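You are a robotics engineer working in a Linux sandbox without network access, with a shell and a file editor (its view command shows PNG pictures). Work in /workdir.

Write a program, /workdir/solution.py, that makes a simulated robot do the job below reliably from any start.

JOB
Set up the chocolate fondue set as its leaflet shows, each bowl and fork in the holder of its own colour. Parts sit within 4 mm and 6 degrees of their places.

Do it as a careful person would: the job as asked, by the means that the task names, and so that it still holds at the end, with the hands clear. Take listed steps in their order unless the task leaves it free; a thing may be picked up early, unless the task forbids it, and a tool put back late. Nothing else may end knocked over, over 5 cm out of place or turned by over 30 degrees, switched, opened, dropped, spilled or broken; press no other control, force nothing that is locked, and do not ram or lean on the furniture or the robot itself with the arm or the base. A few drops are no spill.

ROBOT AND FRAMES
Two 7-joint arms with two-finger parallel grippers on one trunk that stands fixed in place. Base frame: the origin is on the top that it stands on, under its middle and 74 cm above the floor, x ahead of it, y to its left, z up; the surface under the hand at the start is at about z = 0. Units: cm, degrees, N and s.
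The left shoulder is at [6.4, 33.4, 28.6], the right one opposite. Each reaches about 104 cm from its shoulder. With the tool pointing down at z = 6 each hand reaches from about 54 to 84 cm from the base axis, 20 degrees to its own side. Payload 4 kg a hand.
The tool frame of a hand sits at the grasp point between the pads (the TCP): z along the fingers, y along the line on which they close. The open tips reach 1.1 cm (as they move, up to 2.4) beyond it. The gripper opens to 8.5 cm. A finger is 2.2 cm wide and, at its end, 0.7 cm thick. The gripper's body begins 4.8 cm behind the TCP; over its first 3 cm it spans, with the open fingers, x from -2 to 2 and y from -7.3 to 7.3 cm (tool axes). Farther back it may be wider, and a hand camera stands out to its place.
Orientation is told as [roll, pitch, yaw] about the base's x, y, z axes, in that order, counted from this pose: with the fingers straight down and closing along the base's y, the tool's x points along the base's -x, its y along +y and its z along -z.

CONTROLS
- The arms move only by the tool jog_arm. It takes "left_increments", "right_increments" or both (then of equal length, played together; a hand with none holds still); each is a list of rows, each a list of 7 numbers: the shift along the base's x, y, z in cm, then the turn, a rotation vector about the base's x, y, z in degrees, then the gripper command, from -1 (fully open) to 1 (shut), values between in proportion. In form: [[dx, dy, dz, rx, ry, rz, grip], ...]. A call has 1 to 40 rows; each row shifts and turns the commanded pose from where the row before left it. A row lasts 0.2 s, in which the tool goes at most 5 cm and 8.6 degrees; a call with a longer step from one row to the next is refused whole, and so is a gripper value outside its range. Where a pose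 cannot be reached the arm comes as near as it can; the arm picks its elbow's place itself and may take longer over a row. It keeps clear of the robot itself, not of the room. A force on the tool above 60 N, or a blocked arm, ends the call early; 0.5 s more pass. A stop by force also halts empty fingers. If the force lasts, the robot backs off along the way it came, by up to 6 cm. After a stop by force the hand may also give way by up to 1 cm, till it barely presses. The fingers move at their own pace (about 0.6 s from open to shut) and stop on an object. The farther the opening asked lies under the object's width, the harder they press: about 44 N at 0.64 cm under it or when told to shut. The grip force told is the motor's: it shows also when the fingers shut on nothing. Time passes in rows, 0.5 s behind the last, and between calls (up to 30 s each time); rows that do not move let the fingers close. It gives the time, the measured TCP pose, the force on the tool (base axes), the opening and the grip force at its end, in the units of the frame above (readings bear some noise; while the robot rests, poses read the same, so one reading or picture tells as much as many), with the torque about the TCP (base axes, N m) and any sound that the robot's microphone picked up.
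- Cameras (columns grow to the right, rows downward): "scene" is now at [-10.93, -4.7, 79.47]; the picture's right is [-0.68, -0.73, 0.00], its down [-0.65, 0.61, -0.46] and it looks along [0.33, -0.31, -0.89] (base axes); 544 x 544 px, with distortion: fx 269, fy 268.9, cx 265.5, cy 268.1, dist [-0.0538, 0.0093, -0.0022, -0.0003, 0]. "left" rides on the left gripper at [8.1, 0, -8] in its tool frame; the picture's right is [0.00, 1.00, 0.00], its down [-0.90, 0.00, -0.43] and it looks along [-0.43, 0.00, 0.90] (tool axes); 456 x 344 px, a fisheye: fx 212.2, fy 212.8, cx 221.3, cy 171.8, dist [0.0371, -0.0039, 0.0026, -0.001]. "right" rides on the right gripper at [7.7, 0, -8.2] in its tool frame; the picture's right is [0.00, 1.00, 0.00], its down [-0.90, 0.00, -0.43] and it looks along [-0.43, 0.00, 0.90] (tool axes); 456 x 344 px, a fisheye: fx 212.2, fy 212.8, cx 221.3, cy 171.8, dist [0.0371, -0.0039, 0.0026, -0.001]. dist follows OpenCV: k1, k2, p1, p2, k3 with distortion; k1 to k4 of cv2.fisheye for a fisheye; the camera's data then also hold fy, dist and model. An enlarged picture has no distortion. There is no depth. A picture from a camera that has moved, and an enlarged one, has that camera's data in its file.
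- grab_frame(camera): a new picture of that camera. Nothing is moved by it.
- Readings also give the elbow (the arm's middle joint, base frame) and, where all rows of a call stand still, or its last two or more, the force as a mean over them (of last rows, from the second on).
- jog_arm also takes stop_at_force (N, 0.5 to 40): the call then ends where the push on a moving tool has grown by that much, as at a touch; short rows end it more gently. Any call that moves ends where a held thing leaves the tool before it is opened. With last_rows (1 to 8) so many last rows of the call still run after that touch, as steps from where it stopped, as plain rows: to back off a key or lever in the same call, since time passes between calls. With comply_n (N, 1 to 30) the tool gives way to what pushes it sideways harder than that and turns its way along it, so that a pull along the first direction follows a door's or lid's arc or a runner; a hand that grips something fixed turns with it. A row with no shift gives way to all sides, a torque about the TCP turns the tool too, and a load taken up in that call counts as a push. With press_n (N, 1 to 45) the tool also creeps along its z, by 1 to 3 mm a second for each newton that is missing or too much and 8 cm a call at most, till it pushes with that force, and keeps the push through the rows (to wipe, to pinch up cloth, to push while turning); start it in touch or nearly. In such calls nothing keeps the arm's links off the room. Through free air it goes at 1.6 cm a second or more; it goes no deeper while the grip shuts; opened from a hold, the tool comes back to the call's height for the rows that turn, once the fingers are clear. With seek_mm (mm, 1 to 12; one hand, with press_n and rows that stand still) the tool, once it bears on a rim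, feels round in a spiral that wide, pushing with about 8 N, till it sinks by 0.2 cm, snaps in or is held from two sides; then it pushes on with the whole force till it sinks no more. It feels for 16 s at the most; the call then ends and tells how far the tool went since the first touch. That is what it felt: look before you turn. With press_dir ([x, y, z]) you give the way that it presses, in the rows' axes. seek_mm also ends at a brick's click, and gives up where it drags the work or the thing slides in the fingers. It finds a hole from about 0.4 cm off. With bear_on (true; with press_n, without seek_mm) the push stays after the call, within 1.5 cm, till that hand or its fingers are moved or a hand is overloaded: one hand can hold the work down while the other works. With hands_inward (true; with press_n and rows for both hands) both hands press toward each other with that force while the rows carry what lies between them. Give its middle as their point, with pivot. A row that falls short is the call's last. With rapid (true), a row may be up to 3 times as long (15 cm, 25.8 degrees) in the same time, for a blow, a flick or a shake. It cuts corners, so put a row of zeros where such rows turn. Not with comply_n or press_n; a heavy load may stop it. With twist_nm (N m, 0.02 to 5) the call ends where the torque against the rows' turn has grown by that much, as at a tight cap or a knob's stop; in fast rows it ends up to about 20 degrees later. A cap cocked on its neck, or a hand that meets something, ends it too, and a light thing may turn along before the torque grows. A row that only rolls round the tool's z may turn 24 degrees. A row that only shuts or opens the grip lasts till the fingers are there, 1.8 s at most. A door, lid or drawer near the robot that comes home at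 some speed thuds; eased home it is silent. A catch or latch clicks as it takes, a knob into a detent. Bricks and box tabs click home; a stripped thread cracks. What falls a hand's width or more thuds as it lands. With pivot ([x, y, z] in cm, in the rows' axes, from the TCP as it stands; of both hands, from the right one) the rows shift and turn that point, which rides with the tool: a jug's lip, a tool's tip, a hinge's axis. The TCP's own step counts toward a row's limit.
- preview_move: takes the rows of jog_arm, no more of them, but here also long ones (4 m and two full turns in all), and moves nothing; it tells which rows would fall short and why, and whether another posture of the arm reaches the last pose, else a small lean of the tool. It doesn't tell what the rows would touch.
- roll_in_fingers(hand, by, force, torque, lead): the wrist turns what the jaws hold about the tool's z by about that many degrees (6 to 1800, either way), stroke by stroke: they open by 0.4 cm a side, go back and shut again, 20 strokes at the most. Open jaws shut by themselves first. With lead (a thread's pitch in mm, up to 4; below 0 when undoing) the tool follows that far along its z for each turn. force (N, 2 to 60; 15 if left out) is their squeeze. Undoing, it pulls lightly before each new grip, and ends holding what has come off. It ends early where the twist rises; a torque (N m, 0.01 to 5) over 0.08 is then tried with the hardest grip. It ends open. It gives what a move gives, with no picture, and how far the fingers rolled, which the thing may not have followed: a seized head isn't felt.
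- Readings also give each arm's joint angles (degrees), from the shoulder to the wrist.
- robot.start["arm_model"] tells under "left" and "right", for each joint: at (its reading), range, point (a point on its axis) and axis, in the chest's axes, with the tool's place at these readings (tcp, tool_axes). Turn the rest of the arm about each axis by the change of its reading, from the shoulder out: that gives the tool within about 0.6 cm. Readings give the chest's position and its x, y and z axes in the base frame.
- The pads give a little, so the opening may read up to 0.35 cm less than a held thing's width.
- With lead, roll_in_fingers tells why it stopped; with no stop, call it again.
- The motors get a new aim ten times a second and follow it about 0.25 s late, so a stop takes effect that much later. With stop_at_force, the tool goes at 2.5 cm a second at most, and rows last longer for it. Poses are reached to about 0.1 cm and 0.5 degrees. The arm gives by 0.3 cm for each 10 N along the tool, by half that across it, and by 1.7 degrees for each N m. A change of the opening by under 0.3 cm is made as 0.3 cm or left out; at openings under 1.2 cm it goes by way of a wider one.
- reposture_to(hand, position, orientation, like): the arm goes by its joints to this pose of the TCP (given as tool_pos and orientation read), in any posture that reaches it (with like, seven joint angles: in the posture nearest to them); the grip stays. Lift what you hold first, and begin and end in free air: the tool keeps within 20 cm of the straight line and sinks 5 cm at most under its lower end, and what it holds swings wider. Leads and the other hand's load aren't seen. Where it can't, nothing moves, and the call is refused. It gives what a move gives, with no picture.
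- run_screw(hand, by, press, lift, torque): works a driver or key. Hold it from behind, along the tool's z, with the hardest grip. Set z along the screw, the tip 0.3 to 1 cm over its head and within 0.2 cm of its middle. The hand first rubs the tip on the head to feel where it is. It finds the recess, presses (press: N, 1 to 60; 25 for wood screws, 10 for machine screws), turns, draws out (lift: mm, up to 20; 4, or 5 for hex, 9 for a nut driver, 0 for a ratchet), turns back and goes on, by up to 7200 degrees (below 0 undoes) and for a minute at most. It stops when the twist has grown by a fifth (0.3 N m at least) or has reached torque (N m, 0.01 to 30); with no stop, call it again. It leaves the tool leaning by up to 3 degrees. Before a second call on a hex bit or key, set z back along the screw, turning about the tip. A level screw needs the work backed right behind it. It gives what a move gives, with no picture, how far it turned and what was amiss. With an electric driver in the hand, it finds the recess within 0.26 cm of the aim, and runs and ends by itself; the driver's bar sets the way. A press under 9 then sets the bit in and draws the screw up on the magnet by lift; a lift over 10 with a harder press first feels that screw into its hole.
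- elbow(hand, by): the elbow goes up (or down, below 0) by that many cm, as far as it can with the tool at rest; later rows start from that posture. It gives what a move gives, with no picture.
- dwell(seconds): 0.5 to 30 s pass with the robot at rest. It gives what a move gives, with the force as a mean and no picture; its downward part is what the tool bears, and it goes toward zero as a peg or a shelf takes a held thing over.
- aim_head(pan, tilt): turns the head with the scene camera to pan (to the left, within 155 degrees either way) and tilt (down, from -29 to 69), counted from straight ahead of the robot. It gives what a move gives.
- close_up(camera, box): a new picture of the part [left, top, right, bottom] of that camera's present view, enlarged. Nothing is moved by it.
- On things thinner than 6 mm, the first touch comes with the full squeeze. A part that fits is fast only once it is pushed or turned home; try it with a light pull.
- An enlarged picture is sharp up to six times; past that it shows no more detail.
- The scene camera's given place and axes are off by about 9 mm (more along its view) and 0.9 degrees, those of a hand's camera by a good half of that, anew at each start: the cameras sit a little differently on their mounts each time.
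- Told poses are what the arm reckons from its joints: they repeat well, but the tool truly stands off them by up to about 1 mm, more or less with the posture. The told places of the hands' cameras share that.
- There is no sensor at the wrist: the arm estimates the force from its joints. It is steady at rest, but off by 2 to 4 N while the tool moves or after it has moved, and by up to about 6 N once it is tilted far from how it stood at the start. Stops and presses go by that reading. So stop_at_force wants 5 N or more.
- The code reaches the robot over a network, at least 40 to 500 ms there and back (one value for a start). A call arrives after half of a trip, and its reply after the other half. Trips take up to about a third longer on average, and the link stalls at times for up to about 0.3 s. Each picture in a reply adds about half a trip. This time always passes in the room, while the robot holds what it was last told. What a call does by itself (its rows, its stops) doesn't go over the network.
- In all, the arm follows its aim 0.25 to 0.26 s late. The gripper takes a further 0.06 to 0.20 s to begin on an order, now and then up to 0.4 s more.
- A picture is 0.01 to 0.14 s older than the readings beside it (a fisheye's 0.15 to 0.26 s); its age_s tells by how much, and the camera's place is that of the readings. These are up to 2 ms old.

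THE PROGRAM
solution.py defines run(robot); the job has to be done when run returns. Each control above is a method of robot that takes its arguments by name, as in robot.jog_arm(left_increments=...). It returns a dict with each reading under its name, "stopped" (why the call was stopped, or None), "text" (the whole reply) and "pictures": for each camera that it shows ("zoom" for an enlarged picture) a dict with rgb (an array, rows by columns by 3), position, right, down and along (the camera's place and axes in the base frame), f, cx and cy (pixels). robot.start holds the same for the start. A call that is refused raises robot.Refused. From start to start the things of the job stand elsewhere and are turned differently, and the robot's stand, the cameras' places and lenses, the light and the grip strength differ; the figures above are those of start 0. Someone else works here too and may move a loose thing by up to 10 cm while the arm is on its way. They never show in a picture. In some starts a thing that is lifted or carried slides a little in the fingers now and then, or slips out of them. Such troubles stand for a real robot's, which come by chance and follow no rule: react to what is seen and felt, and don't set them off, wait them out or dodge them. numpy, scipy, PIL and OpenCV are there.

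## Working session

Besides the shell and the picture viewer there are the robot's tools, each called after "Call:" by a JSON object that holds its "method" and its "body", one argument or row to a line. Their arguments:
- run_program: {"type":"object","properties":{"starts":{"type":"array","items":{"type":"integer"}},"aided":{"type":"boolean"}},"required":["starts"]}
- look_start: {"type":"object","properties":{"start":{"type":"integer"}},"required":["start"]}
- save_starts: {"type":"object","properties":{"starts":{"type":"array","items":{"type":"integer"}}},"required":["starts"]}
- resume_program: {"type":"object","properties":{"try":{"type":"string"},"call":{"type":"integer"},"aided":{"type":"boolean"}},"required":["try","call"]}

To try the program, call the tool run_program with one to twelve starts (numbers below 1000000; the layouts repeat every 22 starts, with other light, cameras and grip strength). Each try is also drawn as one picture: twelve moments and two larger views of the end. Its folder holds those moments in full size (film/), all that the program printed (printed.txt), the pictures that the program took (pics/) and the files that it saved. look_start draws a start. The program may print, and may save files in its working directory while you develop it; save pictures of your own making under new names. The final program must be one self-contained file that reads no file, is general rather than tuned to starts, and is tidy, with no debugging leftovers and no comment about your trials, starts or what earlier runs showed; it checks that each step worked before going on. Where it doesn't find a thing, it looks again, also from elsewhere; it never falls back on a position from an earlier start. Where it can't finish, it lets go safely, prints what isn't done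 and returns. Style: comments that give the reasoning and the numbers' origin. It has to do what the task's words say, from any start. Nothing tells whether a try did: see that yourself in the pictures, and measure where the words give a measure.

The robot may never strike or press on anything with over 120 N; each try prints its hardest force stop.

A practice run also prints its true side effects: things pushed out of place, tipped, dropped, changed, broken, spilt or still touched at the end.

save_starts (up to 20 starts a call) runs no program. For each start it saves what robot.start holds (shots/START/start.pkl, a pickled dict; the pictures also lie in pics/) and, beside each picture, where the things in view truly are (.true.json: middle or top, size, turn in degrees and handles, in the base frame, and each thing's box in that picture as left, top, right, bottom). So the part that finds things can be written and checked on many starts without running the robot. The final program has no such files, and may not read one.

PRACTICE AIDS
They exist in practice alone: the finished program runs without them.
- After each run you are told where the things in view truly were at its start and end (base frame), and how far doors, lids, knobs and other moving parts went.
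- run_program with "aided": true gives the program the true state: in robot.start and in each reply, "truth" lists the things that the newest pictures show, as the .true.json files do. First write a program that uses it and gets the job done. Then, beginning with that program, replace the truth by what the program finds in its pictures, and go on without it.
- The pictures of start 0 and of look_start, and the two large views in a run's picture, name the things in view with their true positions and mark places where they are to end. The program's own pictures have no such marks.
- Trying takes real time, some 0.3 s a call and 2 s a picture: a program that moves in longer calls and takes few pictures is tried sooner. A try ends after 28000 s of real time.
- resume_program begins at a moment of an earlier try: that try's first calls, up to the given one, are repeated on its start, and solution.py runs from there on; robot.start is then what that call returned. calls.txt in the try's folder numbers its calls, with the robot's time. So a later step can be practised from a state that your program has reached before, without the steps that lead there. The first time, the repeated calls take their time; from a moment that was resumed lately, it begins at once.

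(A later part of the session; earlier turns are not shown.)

```bash
cd /workdir; ls; wc -l src/*.py; cat src/a_geometry.py src/b_set.py
```

```text
__pycache__
dev
mk.sh
pics
runs
shots
solution.py
src
start0
  179 src/a_geometry.py
  147 src/b_set.py
  306 src/c_vision.py
   68 src/d_hand.py
  240 src/e_arm.py
  119 src/f_parts.py
  217 src/g_scene.py
  350 src/h_job.py
 1626 total
"""Set up the chocolate fondue set in the order of its leaflet, with the right arm and its camera.

Every thing of the set is described by its circles and rods. That one description serves to find
the thing in pictures, to measure it on the table and in the hand, and to keep the hand clear of it.
Units are cm, degrees and N; sizes were measured on the set itself.
"""
from collections import namedtuple
from contextlib import suppress
from copy import copy
from functools import lru_cache
from itertools import compress, islice, product

import cv2
import numpy as np
from scipy.spatial.transform import Rotation

# ---------------------------------------------------------------------------------------- geometry

UP = np.array([0.0, 0.0, 1.0])


def turn(x=0.0, y=0.0, z=0.0):
    """The matrix of a rotation vector in degrees."""
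    return cv2.Rodrigues(np.radians([x, y, z]))[0]


def turn_vector(R):
    return Rotation.from_matrix(R).as_rotvec(degrees=True)


def ramp(value, low, high):
    return np.clip((value - low) / (high - low), 0, 1)


def span(half, step):
    return np.arange(-round(half / step), round(half / step) + 1) * step


def grid(*axes):
    """All combinations of the axes' values, the smallest first."""
    steps = np.stack(np.meshgrid(*axes, indexing='ij'), -1).reshape(-1, len(axes))
    return steps[np.argsort(np.abs(steps).sum(1), kind='stable')]


def cheapest(*options):
    """Of tuples that begin with a cost, the first with the least."""
    return min(options, key=lambda option: option[0])


def unit(v):
    return v / (np.linalg.norm(v, axis=-1, keepdims=True) + 1e-12)


def heading(v):
    return np.degrees(np.arctan2(v[1], v[0]))


def angle_between(a, b):
    return np.degrees(np.arccos(np.clip(unit(a) @ unit(b), -1, 1)))


def wrap(degrees):
    return (degrees + 180) % 360 - 180


def swing(a, b):
    """The shortest turn that takes the direction a to b."""
    axis = np.cross(a, b)
    return turn(*unit(axis if axis.any() else np.roll(a, 1)) * angle_between(a, b))


def around(radius, z, count, x=0.0, y=0.0, first=0.0):
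    t = np.radians(first + np.arange(count) * 360 / count)
    return np.c_[x + radius * np.cos(t), y + radius * np.sin(t), np.full(count, float(z))]


class Pose:
    """A place and a turn. pose @ x carries points, a solid or a pose into the outer frame."""

    def __init__(self, p=(0, 0, 0), R=np.eye(3)):
        self.p, self.R = np.array(p, float), R

    def __matmul__(self, other):
        if isinstance(other, Pose):
            return Pose(self @ other.p, self.R @ other.R)
        if isinstance(other, Solid):
            return other._replace(pose=self @ other.pose)
        return np.asarray(other, float) @ self.R.T + self.p

    def inverse(self):
        return Pose(-self.p @ self.R, self.R.T)

    def shifted(self, by):
        return Pose(self.p + by, self.R)

    def nudged(self, step, frame):
        """Shifted by step[:3] and turned by step[3:], along and about the axes of a frame."""
        return frame @ Pose(step[:3], turn(*step[3:6])) @ frame.inverse() @ self

    @property
    def axis(self):
        return self.R[:, 2]


def between(a, b, share):
    """The pose at that share of the straight way from a to b."""
    return Pose(a.p + share * (b.p - a.p), turn(*share * turn_vector(b.R @ a.R.T)) @ a.R)


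def spun(degrees):
    return Pose(R=turn(z=degrees))


class Solid(namedtuple('Solid', 'pose half is_round')):
    """A box, or a cylinder along its z, by its half sizes."""

    def distance(self, points):
        q = np.abs((points - self.pose.p) @ self.pose.R)
        if self.is_round:
            q[..., 0], q[..., 1] = np.hypot(q[..., 0], q[..., 1]), 0
        q -= self.half
        return np.linalg.norm(np.maximum(q, 0), axis=-1) + np.minimum(q.max(-1), 0)

    def entry(self, eye, points):
        """At what share of the way to each point the line of sight enters the solid; inf if never."""
        start, ray = (eye - self.pose.p) @ self.pose.R, (points - eye) @ self.pose.R + 1e-9
        near, far = (-self.half - start) / ray, (self.half - start) / ray
        enter, leave = np.minimum(near, far).max(-1), np.maximum(near, far).min(-1)
        if self.is_round:
            a, b = (ray[..., :2] ** 2).sum(-1), ray[..., :2] @ start[:2]
            root = np.sqrt(np.maximum(b * b - a * (start[:2] @ start[:2] - self.half[0] ** 2), 0))
            enter, leave = np.maximum(enter, (-b - root) / a), np.minimum(leave, (root - b) / a)
        return np.where((enter < leave) & (leave > 0), enter, np.inf)

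    def grown(self, by):
        return self._replace(half=self.half + by)

    def skin(self, spacing):
        """Points on the surface, about that far apart."""
        x, y, z = (np.linspace(-h, h, int(np.ceil(2 * h / spacing)) + 1) for h in self.half)
        if self.is_round:
            count = max(6, int(2 * np.pi * self.half[0] / spacing))
            rings = [around(self.half[0], height, count) for height in z]
            caps = [around(self.half[0] / 2, height, count // 2) for height in z[[0, -1]]]
            return self.pose @ np.vstack(rings + caps)
        points = grid(x, y, z)
        return self.pose @ points[(np.abs(points) > self.half - 1e-6).any(1)]


def drum(radius, low, high, x=0.0, y=0.0):
    return Solid(Pose((x, y, (low + high) / 2)), np.array([radius, radius, (high - low) / 2]), True)


def block(xs, ys, zs):
    ends = np.array([xs, ys, zs], float)
    return Solid(Pose(ends.mean(1)), np.abs(ends[:, 1] - ends[:, 0]) / 2, False)


def bar(a, b, half_x, half_y=None):
    """A rod from a to b; with two half sizes it is a flat link."""
    a, b = np.array(a, float), np.array(b, float)
    half = np.array([half_x, half_y or half_x, np.linalg.norm(b - a) / 2])
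    return Solid(Pose((a + b) / 2, swing(UP, b - a)), half, half_y is None)


def gaps(points, solids, enough):
    """The least distance from the points to each solid, as far as it is under enough."""
    result = np.full(len(solids), float(enough))
    points = points[np.argsort(points[:, 2])]
    x, y, z = np.ascontiguousarray(points.T)
    for i, solid in enumerate(solids):
        middle, extent = solid.pose.p, np.abs(solid.pose.R) @ solid.half + enough
        low = slice(np.searchsorted(z, middle[2] + extent[2]))
        near = (np.abs(x[low] - middle[0]) < extent[0]) & (np.abs(y[low] - middle[1]) < extent[1])
        if near.any():
            result[i] = min(enough, solid.distance(points[low][near]).min())
    return result


# ------------------------------------------------------------------------------------ the fondue set

ALL, NEAR, FAR = 0, 1, -1    # the half of a circle that shows as an edge, seen from the camera
Circle = namedtuple('Circle', 'radius z side x y', defaults=(ALL, 0.0, 0.0))


class Shape:
    """A thing in its own frame: the origin is under its middle, z is up.

    solids: what it fills; circles and rods: what shows as edges; spots: (colour, points) pairs;
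    landmarks: (x, y, shape) of round features to search for; symmetry: the least turn that
    leaves it the same, 0 if it is round.
    """

    def __init__(self, solids=(), circles=(), rods=(), spots=(), landmarks=None, symmetry=0):
        self.solids, self.circles, self.rods, self.spots = solids, circles, rods, spots
        self.landmarks, self.symmetry = landmarks or [(0, 0, self)], symmetry

    def outline(self, eye=None):
        """Edge points and their directions as seen from an eye; without one, the upper rims only."""
        edges = [(np.zeros((0, 3)), np.zeros((0, 3)), np.zeros(0, bool))]
        for c in self.circles:
            out = around(1, 0, 16 if eye is None else int(20 + 14 * c.radius))
            ring = out * c.radius + (c.x, c.y, c.z)
            if eye is None:
                shown = np.full(len(out), c.side == ALL and c.z > 0.5)
            else:
                shown = (c.side == ALL) | (c.side * (unit(eye - ring) * out).sum(1) > 0.1)
            edges.append((ring[shown], np.cross(UP, out[shown]), np.full(shown.sum(), c.side != ALL)))
        for rod in self.rods if eye is not None else ():
            x, y, _ = rod.pose.inverse() @ eye
            radius, length = rod.half[0], rod.half[2]
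            if np.hypot(x, y) > 1.5 * radius:
                heights = np.linspace(-length, length, int(3 + 8 * length))
                for side in np.array([1, -1]) * np.arccos(radius / np.hypot(x, y)):
                    t = np.arctan2(y, x) + side
                    line = radius * np.array([np.cos(t), np.sin(t), 0]) + np.outer(heights, UP)
                    edges.append((rod.pose @ line, np.tile(rod.pose.axis, (len(line), 1)), np.zeros(len(line), bool)))
        points, along, halved = map(np.concatenate, zip(*edges))
        shown = np.ones(len(points), bool)
        for solid in self.solids if eye is not None else ():
            # Half circles may lie in a hollow, which the solid round them does not model.
            shown &= (solid.grown(-0.03).entry(eye, points) > 1) | halved & (solid.distance(points) < 0.1)
        return points[shown], along[shown]


def column(low, high, x=0.0, y=0.0):
    return np.c_[np.full(5, x), np.full(5, y), np.linspace(low, high, 5)]


# The board's x points to its front edge, the one between the red and the green holder.
BOARD_TOP = 1.6
BOWL_HOLDERS = {'blue': (-7.5, -9.5), 'red': (7.5, -9.5), 'yellow': (-7.5, 9.5), 'green': (7.5, 9.5)}
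FORK_TUBES = {'blue': (-1.9, -11.2), 'red': (1.9, -11.2), 'yellow': (-1.9, 11.2), 'green': (1.9, 11.2)}
LEG_SOCKETS = around(5.2, 0, 3, first=60)[:, :2]

# The rack's x points from the row of forks to the row of legs.
RACK_TOP = 0.8
RACK_LEGS = [Pose((0, y, RACK_TOP)) for y in (-5, 0, 5)]
RACK_FORKS = {colour: Pose((-4.3, y, RACK_TOP))
              for colour, y in (('blue', -6.9), ('green', -2.3), ('yellow', 2.3), ('red', 6.9))}


def board_shape():
    solids = [block((-11, 11), (-13, 13), (0, BOARD_TOP - 0.05)), drum(2.85, BOARD_TOP, 2.1)]
    circles = [Circle(2.85, 2.1, FAR), Circle(2.85, BOARD_TOP, NEAR), Circle(2.45, BOARD_TOP, FAR),
               Circle(2.45, 1.95, NEAR)]
    rods, spots, landmarks = [], [], []
    for colour, (x, y) in BOWL_HOLDERS.items():
        solids.append(drum(3.15, BOARD_TOP, 2.2, x, y))
        circles += [Circle(3.15, 2.2, ALL, x, y), Circle(3.15, BOARD_TOP, NEAR, x, y),
                    Circle(2.75, BOARD_TOP, FAR, x, y)]
        spots.append((colour, around(2.95, 2.0, 12, x, y)))
        if colour != 'yellow':    # too like the wood to be searched for
            rim = Shape(circles=[Circle(2.95, 2.0)], spots=[(colour, around(2.95, 2.0, 12))])
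            landmarks.append((x, y, rim))
    for colour, (x, y) in FORK_TUBES.items():
        solids.append(drum(0.785, BOARD_TOP, 7.6, x, y))
        circles.append(Circle(0.785, 7.6, ALL, x, y))
        rods.append(drum(0.785, 2.0, 7.3, x, y))
        spots.append((colour, column(2.5, 7.0, x, y)))
    for x, y in LEG_SOCKETS:
        solids.append(drum(1.0, BOARD_TOP, 3.4, x, y))
        circles += [Circle(1.0, 3.4, FAR, x, y), Circle(1.0, BOARD_TOP, NEAR, x, y)]
        rods.append(drum(1.0, 1.9, 3.1, x, y))
    return Shape(solids, circles, rods, spots, landmarks, symmetry=360)


def bowl_shape(colour):
    return Shape([drum(2.7, 0, 3.2)], [Circle(2.7, 3.2), Circle(2.4, 3.2), Circle(2.7, 0.1)],
                 [drum(2.7, 0.4, 2.9)], [(colour, around(2.5, 3.15, 12))])


def fork_shape(colour):
    """The handle has 2 mm chamfers. The prongs mirror their surroundings and give no sure edges."""
    return Shape([drum(0.6, 9.4, 15.3), drum(0.4, 9.2, 15.5), drum(0.2, 0, 9.2)],
                 [Circle(0.4, 15.5), Circle(0.6, 15.3), Circle(0.6, 9.4), Circle(0.4, 9.2)],
                 [drum(0.6, 9.7, 15.0), drum(0.2, 2.8, 8.7)], [(colour, column(10.0, 15.0))])


LEG = Shape([drum(0.6, 0, 7.5)], [Circle(0.6, 7.35, FAR), Circle(0.6, 0.15, NEAR)],
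            [drum(0.6, 0.4, 7.1)], [('black', column(2.2, 7.0))])
CUP = Shape([drum(2.4, 0, 2.1)],
            [Circle(2.4, 2.1), Circle(2.1, 2.1, NEAR), Circle(1.95, 1.95, FAR), Circle(2.4, 0.05)],
            [drum(2.4, 0.4, 1.8)], [('plain', around(1.5, 2.0, 8))])
TEA_LIGHT = Shape([drum(1.9, 0, 1.55)], [Circle(1.9, 1.55), Circle(1.9, 0.05)],
                  [drum(1.9, 0.3, 1.3)], [('cream', around(1.2, 1.5, 8))])
# The ring's sockets lie under its white dots.
RING = Shape([drum(6.4, 1.2, 1.8)] + [drum(1.1, 0, 1.2, x, y) for x, y in LEG_SOCKETS],
             [Circle(6.4, 1.8, FAR), Circle(6.4, 1.2, NEAR), Circle(3.5, 1.6, NEAR), Circle(3.5, 1.2, FAR)]
             + [Circle(0.5, 1.8, ALL, x, y) for x, y in LEG_SOCKETS],
             spots=[('black', around(4.2, 1.8, 6)), ('pale', around(5.2, 1.8, 3, first=60))],
             landmarks=[(0, 0, Shape(circles=[Circle(6.4, 1.5), Circle(3.5, 1.5)],
                                     spots=[('black', around(4.2, 1.8, 8))]))], symmetry=120)
# The pot's handle points along its x.
POT = Shape([drum(5.2, 2.0, 6.6), drum(4.2, 0, 2.0), bar((5.2, 0, 4.7), (9.9, 0, 4.7), 0.85)],
            [Circle(5.2, 6.6), Circle(4.8, 6.6)],
            [bar((5.8, 0, 4.7), (7.5, 0, 4.7), 0.85), bar((7.7, 0, 4.7), (9.5, 0, 4.7), 0.85)],
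            [('orange', around(5.0, 6.6, 12)), ('orange', np.linspace((6.5, 0, 4.7), (9.4, 0, 4.7), 6))],
            landmarks=[(0, 0, Shape(circles=[Circle(5.2, 6.6), Circle(4.8, 6.6)],
                                    spots=[('orange', around(5.0, 6.6, 12))]))], symmetry=360)
LID = Shape([drum(5.3, 0, 0.83), drum(3.0, 0.83, 1.5), drum(1.1, 1.5, 3.6)],
            [Circle(5.3, 0.83), Circle(1.1, 3.5, FAR)], [drum(1.1, 2.7, 3.3)],
            [('orange', np.vstack([around(4.3, 1.0, 8), around(2.5, 1.4, 4)]))])
# The leaflet is 42 cm wide and leans back by 26 degrees from its lower edge.
SHEET = Pose(R=turn(y=-26))
LEAFLET = Shape([SHEET @ block((-3, 0), (-21, 21), (0, 36))],
                rods=[SHEET @ bar(a, b, 0.01) for a, b in (((0, -21, 0.2), (0, 21, 0.2)),
                      ((0, -21, 0), (0, -21, 28)), ((0, 21, 0), (0, 21, 28)))])
BOARD = board_shape()
BOWLS = {colour: bowl_shape(colour) for colour in BOWL_HOLDERS}
FORKS = {colour: fork_shape(colour) for colour in FORK_TUBES}


def rack_shape(items=()):
    """The rack. Counting the (slot, shape) items that stand in it as part of it makes it easy to find."""
    tubes = [drum(0.8, RACK_TOP, 6.8, *slot.p[:2]) for slot in RACK_FORKS.values()]
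    sockets = [drum(1.0, RACK_TOP, 2.0, *slot.p[:2]) for slot in RACK_LEGS]
    solids = [block((-6.8, 2.5), (-9.5, 9.5), (0, RACK_TOP - 0.05)), *tubes, *sockets]
    return Shape(solids + [slot @ solid for slot, shape in items for solid in shape.solids],
                 [Circle(s.half[0], s.pose.p[2] + s.half[2], ALL, *s.pose.p[:2]) for s in tubes + sockets],
                 tubes + [slot @ LEG.rods[0] for slot, shape in items if shape is LEG],
                 [(colour, slot @ points) for slot, shape in items for colour, points in shape.spots],
                 [(*slot.p[:2], Shape(spots=[(shape.spots[0][0], column(11, 16))]))
                  for slot, shape in items if shape is not LEG], symmetry=360)
```

```bash
cd /workdir; cat src/c_vision.py
```

```text
# ------------------------------------------------------------------------------------------ seeing

# Hue, half width of the hue and least saturation, measured with the grey table top taken as white.
HUES = {'red': (4, 14, 0.4), 'orange': (23, 12, 0.35), 'yellow': (41, 14, 0.5),
        'green': (112, 55, 0.25), 'blue': (230, 35, 0.3)}
# Least brightness of things without a colour, the table top being 1.
GREYS = {'plain': 0.2, 'pale': 0.7, 'cream': 1.05}


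class View:
    """One undistorted picture, with the poses of camera and tool, and the solids that block it."""

    def __init__(self, picture, camera, tool, screens, white):
        self.camera, self.tool, self.white, self.maps = camera, tool, white, {}
        self.f, self.centre = picture['f'], np.array([picture['cx'], picture['cy']])
        self.rgb = np.asarray(picture['rgb'], np.float32) / 255
        self.size = np.array(self.rgb.shape[1::-1])
        # The root lifts edges between dark things to the level of those between bright ones.
        self.smooth = cv2.GaussianBlur(np.sqrt(self.rgb), (0, 0), 0.7)
        self.free_depth = self.enlarged(self.depths(screens).min(0))

    def depths(self, solids):
        """How far ahead each solid begins, for every third pixel."""
        pixels = np.dstack(np.meshgrid(*(np.arange(1, n, 3) for n in self.size)))
        ends = self.camera @ np.dstack([(pixels - self.centre) / self.f, np.ones(pixels.shape[:2])])
        return np.array([solid.entry(self.camera.p, ends) for solid in solids])

    def enlarged(self, image):
        return cv2.resize(image, tuple(self.size), interpolation=cv2.INTER_NEAREST)

    def among(self, solids, colour):
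        """A copy for a quick search: the solids block it, and the colour counts less on those that have it."""
        view, depths, match = copy(self), self.depths(solids), 0
        labels = self.enlarged(np.where(np.isinf(depths.min(0)), 0, 1 + depths.argmin(0)).astype(np.uint8))
        for purer in (0, 0.22):    # wood passes for yellow, but its saturation is that much lower
            share = self.colour_map(colour, purer)
            own = np.bincount(labels.ravel(), share.ravel()) / (np.bincount(labels.ravel()) + 1)
            match = np.maximum(match, share - 1.5 * cv2.dilate(own[labels] * (labels > 0), np.ones((7, 7))))
        view.maps = {**self.maps, colour: match}
        view.free_depth = np.minimum(self.free_depth, self.enlarged(depths.min(0)))
        return view

    def project(self, points, camera=None):
        camera = camera or self.camera
        local = (points - camera.p) @ camera.R
        return local[..., :2] / np.maximum(local[..., 2:], 1e-3) * self.f + self.centre

    def normals(self, points, along):
        x, y = np.moveaxis(unit(self.project(points + 0.01 * along) - self.project(points)), -1, 0)
        return np.stack([-y, x], -1)

    def sample(self, image, pixels):
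        x, y = np.moveaxis(np.clip(np.rint(pixels), 0, self.size - 1).astype(int), -1, 0)
        return image[y, x]

    def scale(self, points):
        """Pixels to a cm at the points."""
        return self.f / np.linalg.norm(points.reshape(-1, 3).mean(0) - self.camera.p)

    def shows(self, points, solids=()):
        pixels = self.project(points)
        shown = ((pixels > 4) & (pixels < self.size - 5)).all(-1)
        shown &= (points - self.camera.p) @ self.camera.axis < self.sample(self.free_depth, pixels)
        for solid in solids:
            shown[shown] = solid.entry(self.camera.p, points[shown]) > 1
        return shown

    def outline(self, shape, pose, others):
        """The edge points of a shape that this picture should show, in the shape's frame."""
        points, along = shape.outline(pose.inverse() @ self.camera.p)
        shown = self.shows(pose @ points, others)
        return points[shown], along[shown]

    def edge_field(self, pixels, normals, blur):
        """How strongly edges there have the given normal (1 at best, -1 across it), and any normal."""
        if blur not in self.maps:
            dx, dy = (cv2.Sobel(self.smooth, cv2.CV_32F, i, 1 - i, scale=1 / 8) for i in (1, 0))
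            # With the angle doubled, light-to-dark and dark-to-light add up while grain cancels.
            doubled = np.dstack([(dx * dx - dy * dy).sum(2), (2 * dx * dy).sum(2)])
            power = (dx * dx + dy * dy).sum(2, keepdims=True)
            self.maps[blur] = cv2.GaussianBlur(doubled / (power + 0.03 ** 2), (0, 0), blur)
        x, y = np.moveaxis(normals, -1, 0)
        a, b = np.moveaxis(self.sample(self.maps[blur], pixels), -1, 0)
        return a * (x * x - y * y) + b * 2 * x * y, np.hypot(a, b)

    def colour_map(self, name, purer=0):
        """From 0 to 1, how well each pixel has the colour."""
        hue, saturation, value = cv2.split(cv2.cvtColor(self.rgb / self.white, cv2.COLOR_RGB2HSV))
        if name in HUES:
            middle, width, least = HUES[name]
            return ramp(np.abs(wrap(hue - middle)), width, width / 2) * ramp(saturation - least - purer, -0.15, 0.1)
        if name in GREYS:
            return ramp(value, GREYS[name], GREYS[name] + 0.2) * ramp(saturation, 0.35, 0.25)
        return ramp(value, 0.6, 0.45) * ramp(value * saturation, 0.2, 0.1)

    def colour(self, name, pixels):
        if name not in self.maps:
            self.maps[name] = self.colour_map(name)
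        return self.sample(self.maps[name], pixels)

    def nearest_edges(self, points, along, reach):
        """For each point the clearest edge of its direction within reach pixels, and if there is one."""
        pixels, normals = self.project(points), self.normals(points, along)
        steps = np.arange(-reach - 1, reach + 1.01, 0.5)
        profile = 0
        for side in (-1, 0, 1):
            line = (pixels + side * normals[:, ::-1] * (1, -1))[:, None] + normals[:, None] * steps[:, None]
            profile += cv2.remap(self.smooth, line.astype(np.float32), None, cv2.INTER_CUBIC,
                                 borderMode=cv2.BORDER_REPLICATE) / 3
        slope = np.linalg.norm(profile[:, 2:] - profile[:, :-2], axis=2)
        before, here, after = slope[:, :-2], slope[:, 1:-1], slope[:, 2:]
        steps = steps[2:-2]
        aligned, strength = self.edge_field(line[:, 2:-2], normals[:, None], 1.0)
        peak = (here >= after) & (here > before) & (here > 0.02) & (aligned > 0.7 * strength)
        merit = np.where(peak, np.sqrt(here) * np.exp(-0.5 * (steps / (0.6 * reach)) ** 2), 0)
        best = np.arange(len(points)), merit.argmax(1)
        offset = steps[best[1]] + 0.25 * (before - after)[best] / ((before - 2 * here + after)[best] - 1e-9)
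        return pixels + normals * offset[:, None], normals, merit[best] > 0


def fit(shape, pose, views, others, spread, frame=None, reaches=(4, 2.5, 2), start=0, seat_spread=()):
    """Move a shape till its outline lies on the pictures' edges.

    spread: how far it may be off, as three shifts and three turns in the frame's axes; start: a
    first guess at these. With seat_spread the camera's seat on the hand is fitted too, and the
    views are set right.
    Returns the pose and the share of the outline that lies on an edge.
    """
    frame = frame or Pose(pose.p)
    spread = np.r_[spread, seat_spread]
    cameras = [view.camera for view in views]

    def placed(x):
        seat = Pose(x[6:9], turn(*x[9:])) if seat_spread else Pose()
        return pose.nudged(x, frame), [camera @ seat for camera in cameras]

    def misses(x):
        now, eyes = placed(x)
        return np.concatenate([[]] + [
            ((views[i].project(now @ points, eyes[i]) - found) * normals).sum(1) / grain
            for i, points, found, normals, grain in matches])

    x = np.zeros(len(spread)) + start
    for reach in reaches:
        now, matches, count = placed(x)[0], [], 0
        for i, view in enumerate(views):
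            points, along = view.outline(shape, now, others)
            if len(points):
                # The shapes are true to about 0.4 mm; in near views that is more than a pixel.
                grain = max(1, 0.04 * view.scale(now @ points))
                found, normals, good = view.nearest_edges(now @ points, along @ now.R.T, reach * grain)
                matches.append((i, points[good], found[good], normals[good], grain))
                count += len(points)
        for _ in range(4):
            miss = misses(x)
            slopes = np.stack([(misses(x + 1e-3 * e) - miss) / 1e-3 for e in np.eye(len(x))], 1)
            # Cauchy weights shut out foreign edges.
            weighted = slopes.T / (1 + (miss / max(0.5, reach / 5)) ** 2)
            x = x - np.linalg.solve(weighted @ slopes + np.diag(spread ** -2.0), weighted @ miss + x / spread ** 2)
        for view, camera in zip(views, placed(x)[1]):
            view.camera = camera
    return placed(x)[0], (np.abs(misses(x)) < 1).sum() / max(count, 30)


def colour_match(shape, poses, views, others):
    """For each pose, from 0 to 1, how well the shape's spots have their colours."""
    shares = []
    for colour, spots in shape.spots:
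        points = np.array([pose @ spots for pose in poses])
        shown = np.array([view.shows(points, others) for view in views])
        totals = (np.array([view.colour(colour, view.project(points)) for view in views]) * shown).sum(2)
        # Glare bleaches a thing in some views, so the best view counts as much as all together.
        best = (totals / np.maximum(shown.sum(2), 0.6 * len(spots))).max(0)
        shares.append((best + totals.sum(0) / np.maximum(shown.sum((0, 2)), 2)) / 2)
    return np.mean(shares, 0)


def edge_matches(shape, pose, steps, frame, views, others, tolerance, count=1):
    """(score, step) for the few steps from a pose that lay its outline along most edges, within tolerance cm."""
    moves = frame.R @ Rotation.from_rotvec(steps[:, 3:], degrees=True).as_matrix() @ frame.R.T
    turns = (moves @ pose.R).transpose(0, 2, 1).astype(np.float32)
    places = (frame @ steps[:, :3] + moves @ (pose.p - frame.p))[:, None].astype(np.float32)
    total, weight = np.zeros(len(steps)), 20    # a few points alone prove little
    for view in views:
        points, along = shape.outline(pose.inverse() @ view.camera.p)
        free = np.ones(len(points), bool)
        for solid in others:
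            free &= solid.entry(view.camera.p, pose @ points) > 1
        keep = np.flatnonzero(free)[::1 + free.sum() // 120]
        if len(keep):
            points, along = points[keep] @ turns + places, along[keep] @ turns
            blur = np.ceil(0.5 * tolerance * view.scale(points[0]))
            aligned, _ = view.edge_field(view.project(points), view.normals(points, along), blur)
            # A hidden point counts as a middling one, so that no pose wins by showing more of itself.
            shown = view.shows(points)
            total += np.where(shown, aligned, aligned[shown].mean() if shown.any() else 0).sum(1)
            weight += len(keep) * shown.any()
    corners, best = shape.solids[0].skin(50) @ turns + places, []
    while len(best) < count and total.max() > -np.inf:
        best.append((total.max() / weight, steps[total.argmax()]))
        total[np.linalg.norm(corners - corners[total.argmax()], axis=2).max(1) < 2.5 * tolerance] = -np.inf
    return best


# A thing that is there shows 0.65 of its outline or more, 0.55 when the hand hides much of it, and
# 0.5 when it is a fork whose bright shaft lies on the table. Where it is not, 0.35 at most fit by chance.
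SEEN = 0.4
# How a thing may differ from its expected pose, in three shifts and three turns: how far it is
# searched for and how far a fit may move it from there; and the share of its outline that proves it.
Play = namedtuple('Play', 'search spread proof', defaults=(0.55,))
ON_TABLE = Play((0.9, 0.9, 0, 0, 0, 6), (1, 1, 0.1, 0.1, 0.1, 5))
IN_RACK = Play((1.2, 1.2, 0, 4, 4, 0), (1, 1, 0.05, 2, 2, 1))
IN_FINGERS = Play((0.6, 0, 1.2, 0, 10, 0), (0.07, 0.05, 0.07, 0.7, 2, 1))
IN_SEAT = Play((0.75, 0.75, 0, 4, 4, 0), (0.3, 0.3, 0.1, 2, 2, 3))
ROUGHLY_KNOWN = Play((0.6, 0.6, 0.6, 0, 0, 0), (1, 1, 1, 10, 10, 10))
FALLEN = Play((0.6, 0.6, 0, 0, 0, 0), (0.5, 0.5, 0.1, 1, 1, 2), 0.45)


def locate(shape, pose, views, others, play, frame):
    """Fit from the expected pose and from the likeliest others; the expected one wins a close call."""
    steps = grid(*(span(half, step) for half, step in zip(play.search, (0.15,) * 3 + (2.0,) * 3)))
    fits = [fit(shape, pose, views, others, play.spread, frame)]
    for _, step in edge_matches(shape, pose, steps, frame, views, others, 0.12, 4):
        fits.append(fit(shape, pose, views, others, np.hypot(play.spread, np.divide(play.search, 3)), frame, start=step))
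    return max(fits, key=lambda result: result[1] + 0.05 * (result is fits[0]))


def landmark_places(mark, places, views, others, count):
    """The few best of many places for a round feature that stands upright."""
    rim, along = mark.outline()
    colour, spots = mark.spots[0]
    score, seen = np.zeros(len(places)), np.zeros(len(places))
    for view in views:
        shown = np.flatnonzero(view.shows(places + spots.mean(0), others))
        seen[shown] += 1
        match = view.colour(colour, view.project(places[shown, None] + spots)).mean(1)
        shown, match = shown[match > 0.15], match[match > 0.15]
        if len(rim):
            points = places[shown, None] + rim
            match *= view.edge_field(view.project(points), view.normals(points, along), 1.5)[0].mean(1)
        score[shown] += match
    score /= seen + 1    # one picture alone proves little
    best = []
    while len(best) < count and score.max(initial=0) > 0:
        best.append(places[score.argmax()])
        score[np.linalg.norm(places - best[-1], axis=1) < 1.5] = 0
    return best


UPRIGHT = (1, 1, 0.002, 0.002, 0.002, 5)    # the spread of a fit that keeps a thing flat on the table


def search(shape, places, views, others):
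    """Candidates (merit, pose) for an upright thing, the best first."""
    found = []
    for x, y, mark in shape.landmarks:
        for place in landmark_places(mark, places, views, others, 2 if len(shape.landmarks) > 1 else 5):
            yaws = np.arange(0, shape.symmetry or 1, 2.0)
            poses = [Pose(place) @ spun(yaw) @ Pose((-x, -y, 0)) for yaw in yaws]
            matches = colour_match(shape, poses, views, others)
            if matches.max() > 0.2:
                turns = wrap(yaws[matches > 0.75 * matches.max()] - yaws[matches.argmax()])
                steps = grid(span(0.6, 0.2), span(0.6, 0.2), [0], [0], [0], turns)
                pose = poses[matches.argmax()]
                (_, step), = edge_matches(shape, pose, steps, Pose(place), views, others, 0.2)
                pose, edges = fit(shape, pose.nudged(step, Pose(place)), views, others, UPRIGHT)
                found.append((edges * colour_match(shape, [pose], views, others)[0], pose))
    return sorted(found, key=lambda candidate: -candidate[0])


ATTITUDES = [turn(z=azimuth) @ turn(y=tilt) for tilt in range(0, 181, 18)
             for azimuth in np.linspace(0, 360, max(1, round(20 * np.sin(np.radians(tilt)))), endpoint=False)]


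def search_fallen(shape, middles, views, others):
    """Candidates (merit, pose) for a thing that may lie any way round, the best first."""
    body, colour, found = shape.solids[0], shape.spots[0][0], []
    radius, _, length = body.half
    skin = np.vstack([solid.skin(1.5) for solid in shape.solids])
    views = [view.among(others, colour) for view in views]
    mark, slack = shape.landmarks[0][2], 0
    if length > radius:    # a rod is sought as a patch of its colour, anywhere along it
        mark, slack = Shape(spots=[(colour, around(0.3, body.pose.p[2], 4))]), length - radius
    steps = grid(*[span(0.6, 0.3)] * 3, [0], [0], [0])
    for place in landmark_places(mark, middles - body.pose.p, views, [], 5):
        middle = place + body.pose.p
        nearest = sorted(views, key=lambda view: -view.scale(middle) * view.shows(middle[None])[0])[:4]
        # The attitudes lie 18 degrees apart, so a rod's ends may at first be 0.8 cm off.
        reaches = [max(3, cm * min(25, nearest[0].scale(middle))) for cm in (0.8, 0.5, 0.3)] + [2.5, 2]
        poses = [Pose(middle, R) @ Pose(along * UP) @ body.pose.inverse() for R in ATTITUDES for along in span(slack, 0.8)]
        poses = [pose for pose in poses if (pose @ skin)[:, 2].min() > -2]
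        colours, rough = colour_match(shape, poses, nearest, []), []
        for pose in compress(poses, colours >= (0.85 if slack else 0.6) * colours.max()):
            (score, step), = edge_matches(shape, pose, steps, pose, nearest, [], 0.3)
            rough.append((score, pose.nudged(step, pose)))
        poses = [pose for _, pose in sorted(rough, key=lambda candidate: -candidate[0])[:3]]
        for pose in poses + [poses[0] @ body.pose @ Pose(R=turn(x=180)) @ body.pose.inverse()]:
            turned = [pose @ spun(yaw) for yaw in range(0, shape.symmetry or 1, 3)]
            pose = turned[colour_match(shape, turned, nearest, []).argmax()]
            pose, edges = fit(shape, pose, nearest, [], ROUGHLY_KNOWN.spread, Pose((pose @ body).pose.p), reaches)
            lowest = (pose @ skin)[:, 2].min()
            if lowest > -0.6 and min(lowest, *gaps(pose @ skin, others, 1)) < 0.8:    # it rests on something
                # The run of the edges tells a fork's shaft from a vein in the table top.
                (run, _), = edge_matches(shape, pose, steps[:1], pose, nearest, [], 0.25)
                found.append((edges * run * colour_match(shape, [pose], nearest, [])[0], pose))
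    return sorted(found, key=lambda candidate: -candidate[0])
```

```bash
cd /workdir; cat src/d_hand.py src/e_arm.py
```

```text
# ------------------------------------------------------------------------------- the arm and its hand

FULL_OPENING = 8.5
FINGERS_DOWN = np.diag([-1.0, 1.0, -1.0])
UPPER_ARM, FOREARM, HAND_LENGTH = 42.1, 31.4, 31.0    # from the arm model: joint to joint to TCP


def fingertip(opening):
    """How far the tips reach past the TCP: they swing on links of 5.75 cm, from 1.1 to 2.45."""
    return np.sqrt(5.75 ** 2 - (opening / 2 - 0.55) ** 2) - 3.3


def finger_solids(opening):
    """Pad, backing and links of both fingers, in the tool's frame."""
    h, tip = opening / 2, fingertip(opening)
    knuckle_y, knuckle_z = (np.interp(opening, (0, 2.1, 5.5, 8.5), v)
                            for v in ((5.0, 5.5, 6.0, 6.1), (-5.7, -6.3, -7.3, -8.2)))
    solids = []
    for s in (1, -1):
        solids += [block((-1.1, 1.1), (s * h, s * (h + 0.7)), (tip - 3.75, tip)),
                   block((-0.9, 0.9), (s * (h + 0.7), s * (h + 1.35)), (tip - 4.3, tip - 0.6)),
                   bar((0, s * (h + 1.0), tip - 4.1), (0, s * (h + 2.8), tip - 5.1), 1.4, 0.7),
                   bar((0, s * (h + 2.4), tip - 4.9), (0, s * knuckle_y, knuckle_z), 1.4, 0.7),
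                   bar((0, s * knuckle_y, knuckle_z), (0, s * 3.1, -8.4), 1.4, 0.7),
                   bar((0, s * (h + 0.7), tip - 4.4), (0, s * 1.3, -7.5), 1.95, 0.6)]
    return solids


HAND_BODY = [block((-2, 2), (-2.5, 2.5), (-8, -4.8)), block((-2, 2), (-4, 4), (-9.5, -7)),
             drum(3.9, -17, -8.5), drum(4.7, -HAND_LENGTH - 4, -17),
             block((-5.1, -2.8), (-1.6, 1.6), (-11.5, -7.9)),
             block((3.7, 9.7), (-1.5, 1.5), (-12, -7.7)),      # the camera on its stalk
             block((3.5, 7.8), (-4.5, 4.5), (-16.3, -13))]
FOREARM_POINTS = drum(4.7, 0, FOREARM).skin(4.0)


@lru_cache(maxsize=None)
def hand_points(opening):
    return np.vstack([s.skin(1.1) for s in finger_solids(opening)] + [s.skin(2.0) for s in HAND_BODY])


def fixed_solids(shoulder):
    """The arm's own column and shoulder, and the mast of the scene camera."""
    x, y, z = shoulder
    return [drum(4.7, 0, z - 8, x, y), drum(6.0, z - 8, z + 6, x, y),
            drum(5.2, 0, 6), block((-5, 7.5), (-4, 4), (3, 12)), bar((3, 0, 8), (-9, 0, 78), 4.0)]


def camera_pose(picture):
    u, _, v = np.linalg.svd(np.array([picture['right'], picture['down'], picture['along']], float).T)
    return Pose(picture['position'], u @ v)


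def tool_pose(readings, hand='right'):
    R = Rotation.from_euler('xyz', readings[hand + '_orientation'], degrees=True).as_matrix()
    return Pose(readings[hand + '_tool_pos'], R @ FINGERS_DOWN)


def level(tool):
    """Upright axes with y along the tool's closing line."""
    return turn(z=heading(tool.R[:, 1]) - 90)


def leaning(yaw, tilt):
    """The tool's turn: tilt leans the fingers about their closing line, the way the camera looks."""
    return turn(z=yaw) @ turn(y=-tilt) @ FINGERS_DOWN


class Setback(Exception):
    """A step did not work out; the part is looked for and the step is tried again."""


class Arm:
    """The right arm with its gripper and camera. It reaches the whole set alone."""

    def __init__(self, robot):
        start = robot.start
        self.robot, self.readings, self.lens = robot, start, start['pictures']['right']
        self.aim, self.opening = tool_pose(start), FULL_OPENING
        joints = np.array(start['arm_model']['right']['point'])
        self.shoulder = np.r_[joints[0, :2], joints[1, 2]] + start['chest position']
        self.fixed = fixed_solids(self.shoulder)
        self.told_mounts = [self.aim.inverse() @ camera_pose(self.lens)]
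        self.seat, self.white = Pose(), None    # the camera's offset from its told place; the table's colour

    # ---- reach

    def posture(self, tool):
        """Elbow and wrist with the elbow up, and the wrist's distance, bend and roll."""
        wrist = tool.p - HAND_LENGTH * tool.axis
        out = wrist - self.shoulder
        far = np.linalg.norm(out)
        along = (UPPER_ARM ** 2 - FOREARM ** 2 + far ** 2) / (2 * far)
        rise = np.sqrt(max(UPPER_ARM ** 2 - along ** 2, 0))
        elbow = self.shoulder + along * unit(out) + rise * unit(UP - out * out[2] / far ** 2)
        hinge = np.cross(tool.axis, wrist - elbow) @ tool.R
        roll = np.degrees(np.arctan2(-hinge[0], hinge[1]))
        return elbow, wrist, far, angle_between(wrist - elbow, tool.axis), roll

    def strain(self, tool):
        """0 for an easy pose, 1 or more at the limits.

        The elbow folds to a wrist distance of 24.3 cm and stretches to 73; the wrist bends by 117
        degrees, is singular when straight, and rolls by 175, of which the elbow's swivel takes 30.
        The elbow would meet the wall behind the table at x = -17, and it may swivel 6 cm that way.
        """
        elbow, wrist, far, bend, roll = self.posture(tool)
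        return max((29 - far) / 3.5, (far - 65) / 6, (22 - bend) / 12, (bend - 100) / 10, (abs(roll) - 110) / 35,
                   (20 - np.linalg.norm((wrist - self.shoulder)[:2])) / 6, (-5 - elbow[0]) / 4, 0)

    def body(self, tool, opening, load=np.zeros((0, 3))):
        """Points on the hand, on its load and round the forearm."""
        elbow, wrist = self.posture(tool)[:2]
        forearm = Pose(wrist, swing(UP, elbow - wrist)) @ FOREARM_POINTS
        return np.vstack([tool @ hand_points(opening), tool @ load, forearm])

    def polar(self, tool):
        """A pose as (radius, azimuth, height, yaw) round the arm's column, and its lean.

        The yaw counts from the camera being outside, where the last joint is in mid range.
        """
        out = tool.p - self.shoulder
        facing = heading(tool.R[:, 1]) - 90
        place = np.array([np.hypot(*out[:2]), heading(out), tool.p[2], wrap(facing - heading(out) - 180)])
        return place, turn(z=-facing) @ tool.R

    def from_polar(self, place, lean):
        radius, azimuth, height, yaw = place
        return Pose(turn(z=azimuth) @ (radius, 0, height) + self.shoulder * (1, 1, 0),
                    turn(z=azimuth + yaw + 180) @ lean)

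    def arch(self, end, height, bulge, upright):
        """A way that rises to a height, swings round the column that much farther out, and sinks."""
        (a, lean_a), (b, lean_b) = self.polar(self.aim), self.polar(end)
        roll = self.readings['right_joint angles'][6]
        a[3] = roll + wrap(a[3] - roll)
        tops = [(np.array([v[0] + bulge, v[1], max(height, v[2]), v[3]]), FINGERS_DOWN if upright else lean)
                for v, lean in ((a, lean_a), (b, lean_b))]
        corners = [(a, lean_a), *tops, (b, lean_b)]
        path = [self.aim]
        for (u, lean_u), (v, lean_v) in zip(corners, corners[1:]):
            lean = turn_vector(lean_v @ lean_u.T)
            dr, da, dz, dyaw = v - u
            length = np.linalg.norm([dr, np.radians(da) * max(u[0], v[0]), dz])
            count = int(np.ceil(max(length / 2.5, abs(da + dyaw) / 8, np.linalg.norm(lean) / 5) - 1e-6))
            path += [self.from_polar(u + s * (v - u), turn(*s * lean) @ lean_u)
                     for s in np.arange(1, count + 1) / max(count, 1)]
        return path

    def route(self, end, solids, opening, load=np.zeros((0, 3))):
        """The lowest and shortest arch to a pose that keeps 2 cm from everything, or what it can."""
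        def room(path):
            return gaps(np.vstack([self.body(tool, opening, load) for tool in path]), solids, 2.0)

        allowed = max(1, self.strain(self.aim), self.strain(end)) + 0.05
        # Loose things may have been moved meanwhile, so the empty hand passes over the tallest, the
        # pot. A load is carried low and 7 cm inside the table's edge, where a fall does least harm.
        floor = max(min(self.aim.p[2], end.p[2]), 0 if len(load) else 10)
        farthest = max(40, self.aim.p[0] + 1, end.p[0] + 1) if len(load) else np.inf
        arches = grid(np.arange(0, 45 - floor, 2.0), np.arange(-12, 25, 4.0), (0, 10))
        arches = arches[np.argsort(np.abs(arches) @ (2, 1, 1), kind='stable')]
        at_ends = room([self.aim, end])
        for margin in (2.0, 1.0, 0.5):
            for rise, bulge, upright in arches:
                path = self.arch(end, floor + rise, bulge, upright)
                if (all(tool.p[0] <= farthest and self.strain(tool) <= allowed for tool in path)
                        and (room(path) >= np.minimum(margin, at_ends) - 0.3).all()):
                    return path
        raise Setback('there is no free way')

    # ---- moving

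    def jog(self, rows, **options):
        """Run rows of shift and turn; False if they ended early."""
        grip = 1 - 2 * self.opening / FULL_OPENING
        for first in range(0, len(rows), 40):
            self.readings = self.robot.jog_arm(
                right_increments=[[*map(float, row), grip] for row in rows[first:first + 40]], **options)
            if self.readings['stopped'] or 'out of reach' in self.readings['text']:
                self.aim = self.tool
                return False
        return True

    @property
    def tool(self):
        return tool_pose(self.readings)

    def follow(self, path, pace=3.5, **options):
        """Run along poses at up to pace cm a row, easing in and out; False if it ended early."""
        path = [self.aim, *path]
        efforts = [max(np.linalg.norm(b.p - a.p) / pace, np.linalg.norm(turn_vector(b.R @ a.R.T)) / (2 * pace))
                   for a, b in zip(path, path[1:])]
        marks = np.cumsum([0, *efforts]) + 1e-9 * np.arange(len(path))
        ease = max(1.0, pace)    # rows to full speed, which makes 25 cm/s2
        speeds = np.ones(1)
        while speeds.sum() < marks[-1]:
            steps = np.arange(1, len(speeds) + 2)
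            speeds = np.minimum(1, np.minimum(steps, steps[::-1]) / ease)
        rows, last = [], self.aim
        for at in np.interp(np.cumsum(speeds) / speeds.sum() * marks[-1], marks, np.arange(len(path))):
            i = min(int(at), len(path) - 2)
            pose = between(path[i], path[i + 1], at - i)
            rows.append(np.r_[pose.p - last.p, turn_vector(pose.R @ last.R.T)])
            last = pose
        self.aim = path[-1]
        return self.jog(rows, **options)

    def move(self, *path, pace=2.0):
        if not self.follow(path, pace):
            raise Setback(self.readings['stopped'] or 'the arm fell short')

    def traverse(self, path, pace):
        """Follow a route in legs, raising the elbow after each, since it sags sideways in a swing.

        The legs are short beside the column, where a sagging elbow would meet the wall.
        """
        swung = abs(self.polar(path[-1])[0][1] - self.polar(path[0])[0][1])
        most = 70 if path[-1].p[0] > self.shoulder[0] else 15
        for leg in np.array_split(path, min(len(path), 1 + swung // most)):
            self.move(*leg, pace=pace)
            for _ in range(5):    # 0.8 cm under its top, the elbow has swivelled by 15 to 20 degrees
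                if self.posture(self.aim)[0][2] - self.readings['right_elbow'][2] > 0.8:
                    self.readings = self.robot.elbow(hand='right', by=20)

    @property
    def is_wound(self):
        """While the upper arm is upright, its two turning joints can creep round against each other."""
        return abs(self.readings['right_joint angles'][2]) > 90

    def unwind(self):
        """Turn both back. With the upper arm about upright, this hardly moves the hand."""
        _, azimuth, _, yaw = self.polar(self.aim)[0]
        self.readings = self.robot.reposture_to(
            hand='right', position=self.readings['right_tool_pos'], orientation=self.readings['right_orientation'],
            like=[float(azimuth), 7, 0, 82, 0, 92, float(yaw)])
        self.aim = self.tool

    def feel(self, *path, pace):
        """Go along poses till something is touched; False if it was.

        The force reading errs by up to 4 N in motion, so 7 N is the lightest sure touch.
        """
        return self.follow(path, pace, stop_at_force=7)

    def wipe(self, shift):
        """Draw the fingertips along while they press down with 8 N, and lift them off."""
        self.follow([self.aim.shifted(shift)], 0.4, press_n=8, press_dir=[0, 0, -1])
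        self.set_opening(self.opening + 0.6)
        self.move(self.aim.shifted(3 * UP))
        self.aim = self.tool    # pressing has shifted the commanded pose

    def set_opening(self, opening):
        self.opening = float(np.clip(opening, 0, FULL_OPENING))
        self.jog([np.zeros(6)])

    @property
    def width(self):
        return self.readings['right_grip_width']

    # ---- looking

    @property
    def told_mount(self):
        """The camera's told place on the tool; single readings scatter by 0.1 degrees."""
        mean = Rotation.from_matrix([mount.R for mount in self.told_mounts]).mean()
        return Pose(np.mean([mount.p for mount in self.told_mounts], 0), mean.as_matrix())

    def box_round(self, points):
        """The square of the fisheye picture that holds the points."""
        local = (self.aim @ self.told_mount @ self.seat).inverse() @ points
        angle = np.arctan2(np.hypot(local[:, 0], local[:, 1]), local[:, 2])
        bent = angle * np.polyval([*self.lens['dist'][::-1], 1], angle ** 2)
        pixels = unit(local[:, :2]) * bent[:, None] * self.lens['f'] + (self.lens['cx'], self.lens['cy'])
        size = np.array(self.lens['rgb'].shape[1::-1])
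        size[1] = min(size[1], 280)    # lower down there is only the hand
        low, high = np.clip(pixels.min(0), 0, size), np.clip(pixels.max(0), 0, size)
        half = np.clip((high - low).max() / 2, 40, 140)    # sharp to six times, undistorted to 90 degrees
        middle = np.clip((low + high) / 2, half, size - half)
        return [int(v) for v in (*middle - half, *middle + half)]

    def look(self, *regions):
        """A view of each set of points; None stands for the wide view past the fingers."""
        # The arm creeps on after a move, and a picture is 0.25 s older than its told pose.
        self.readings = self.robot.dwell(seconds=0.8)
        views = []
        for points in regions:
            box = [int(self.lens['cx']) - 140, 0, int(self.lens['cx']) + 140, 250]
            reply = self.robot.close_up(camera='right', box=box if points is None else self.box_round(points))
            picture = reply['pictures']['zoom']
            told = camera_pose(picture)
            self.told_mounts.append(self.tool.inverse() @ told)
            tool = told @ self.told_mount.inverse()
            screens = [tool @ solid.grown(0.2) for solid in finger_solids(self.width)] + self.fixed
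            views.append(View(picture, told @ self.seat, tool, screens, self.white))
        return views


def park_left_arm(robot):
    """Swing the left arm about its own column till it points straight ahead, out of the way."""
    start = robot.start
    axis = np.array(start['arm_model']['left']['point'][0]) + start['chest position']
    out = (np.array(start['left_tool_pos']) - axis) * (1, 1, 0)
    count = int(abs(heading(out)) / 3.5) + 1    # 3.5 degrees keep a row under 5 cm at full reach
    step = -heading(out) / count
    places = [turn(z=i * step) @ out for i in range(count + 1)]
    robot.jog_arm(left_increments=[[*map(float, b - a), 0, 0, float(step), -1] for a, b in zip(places, places[1:])])
```

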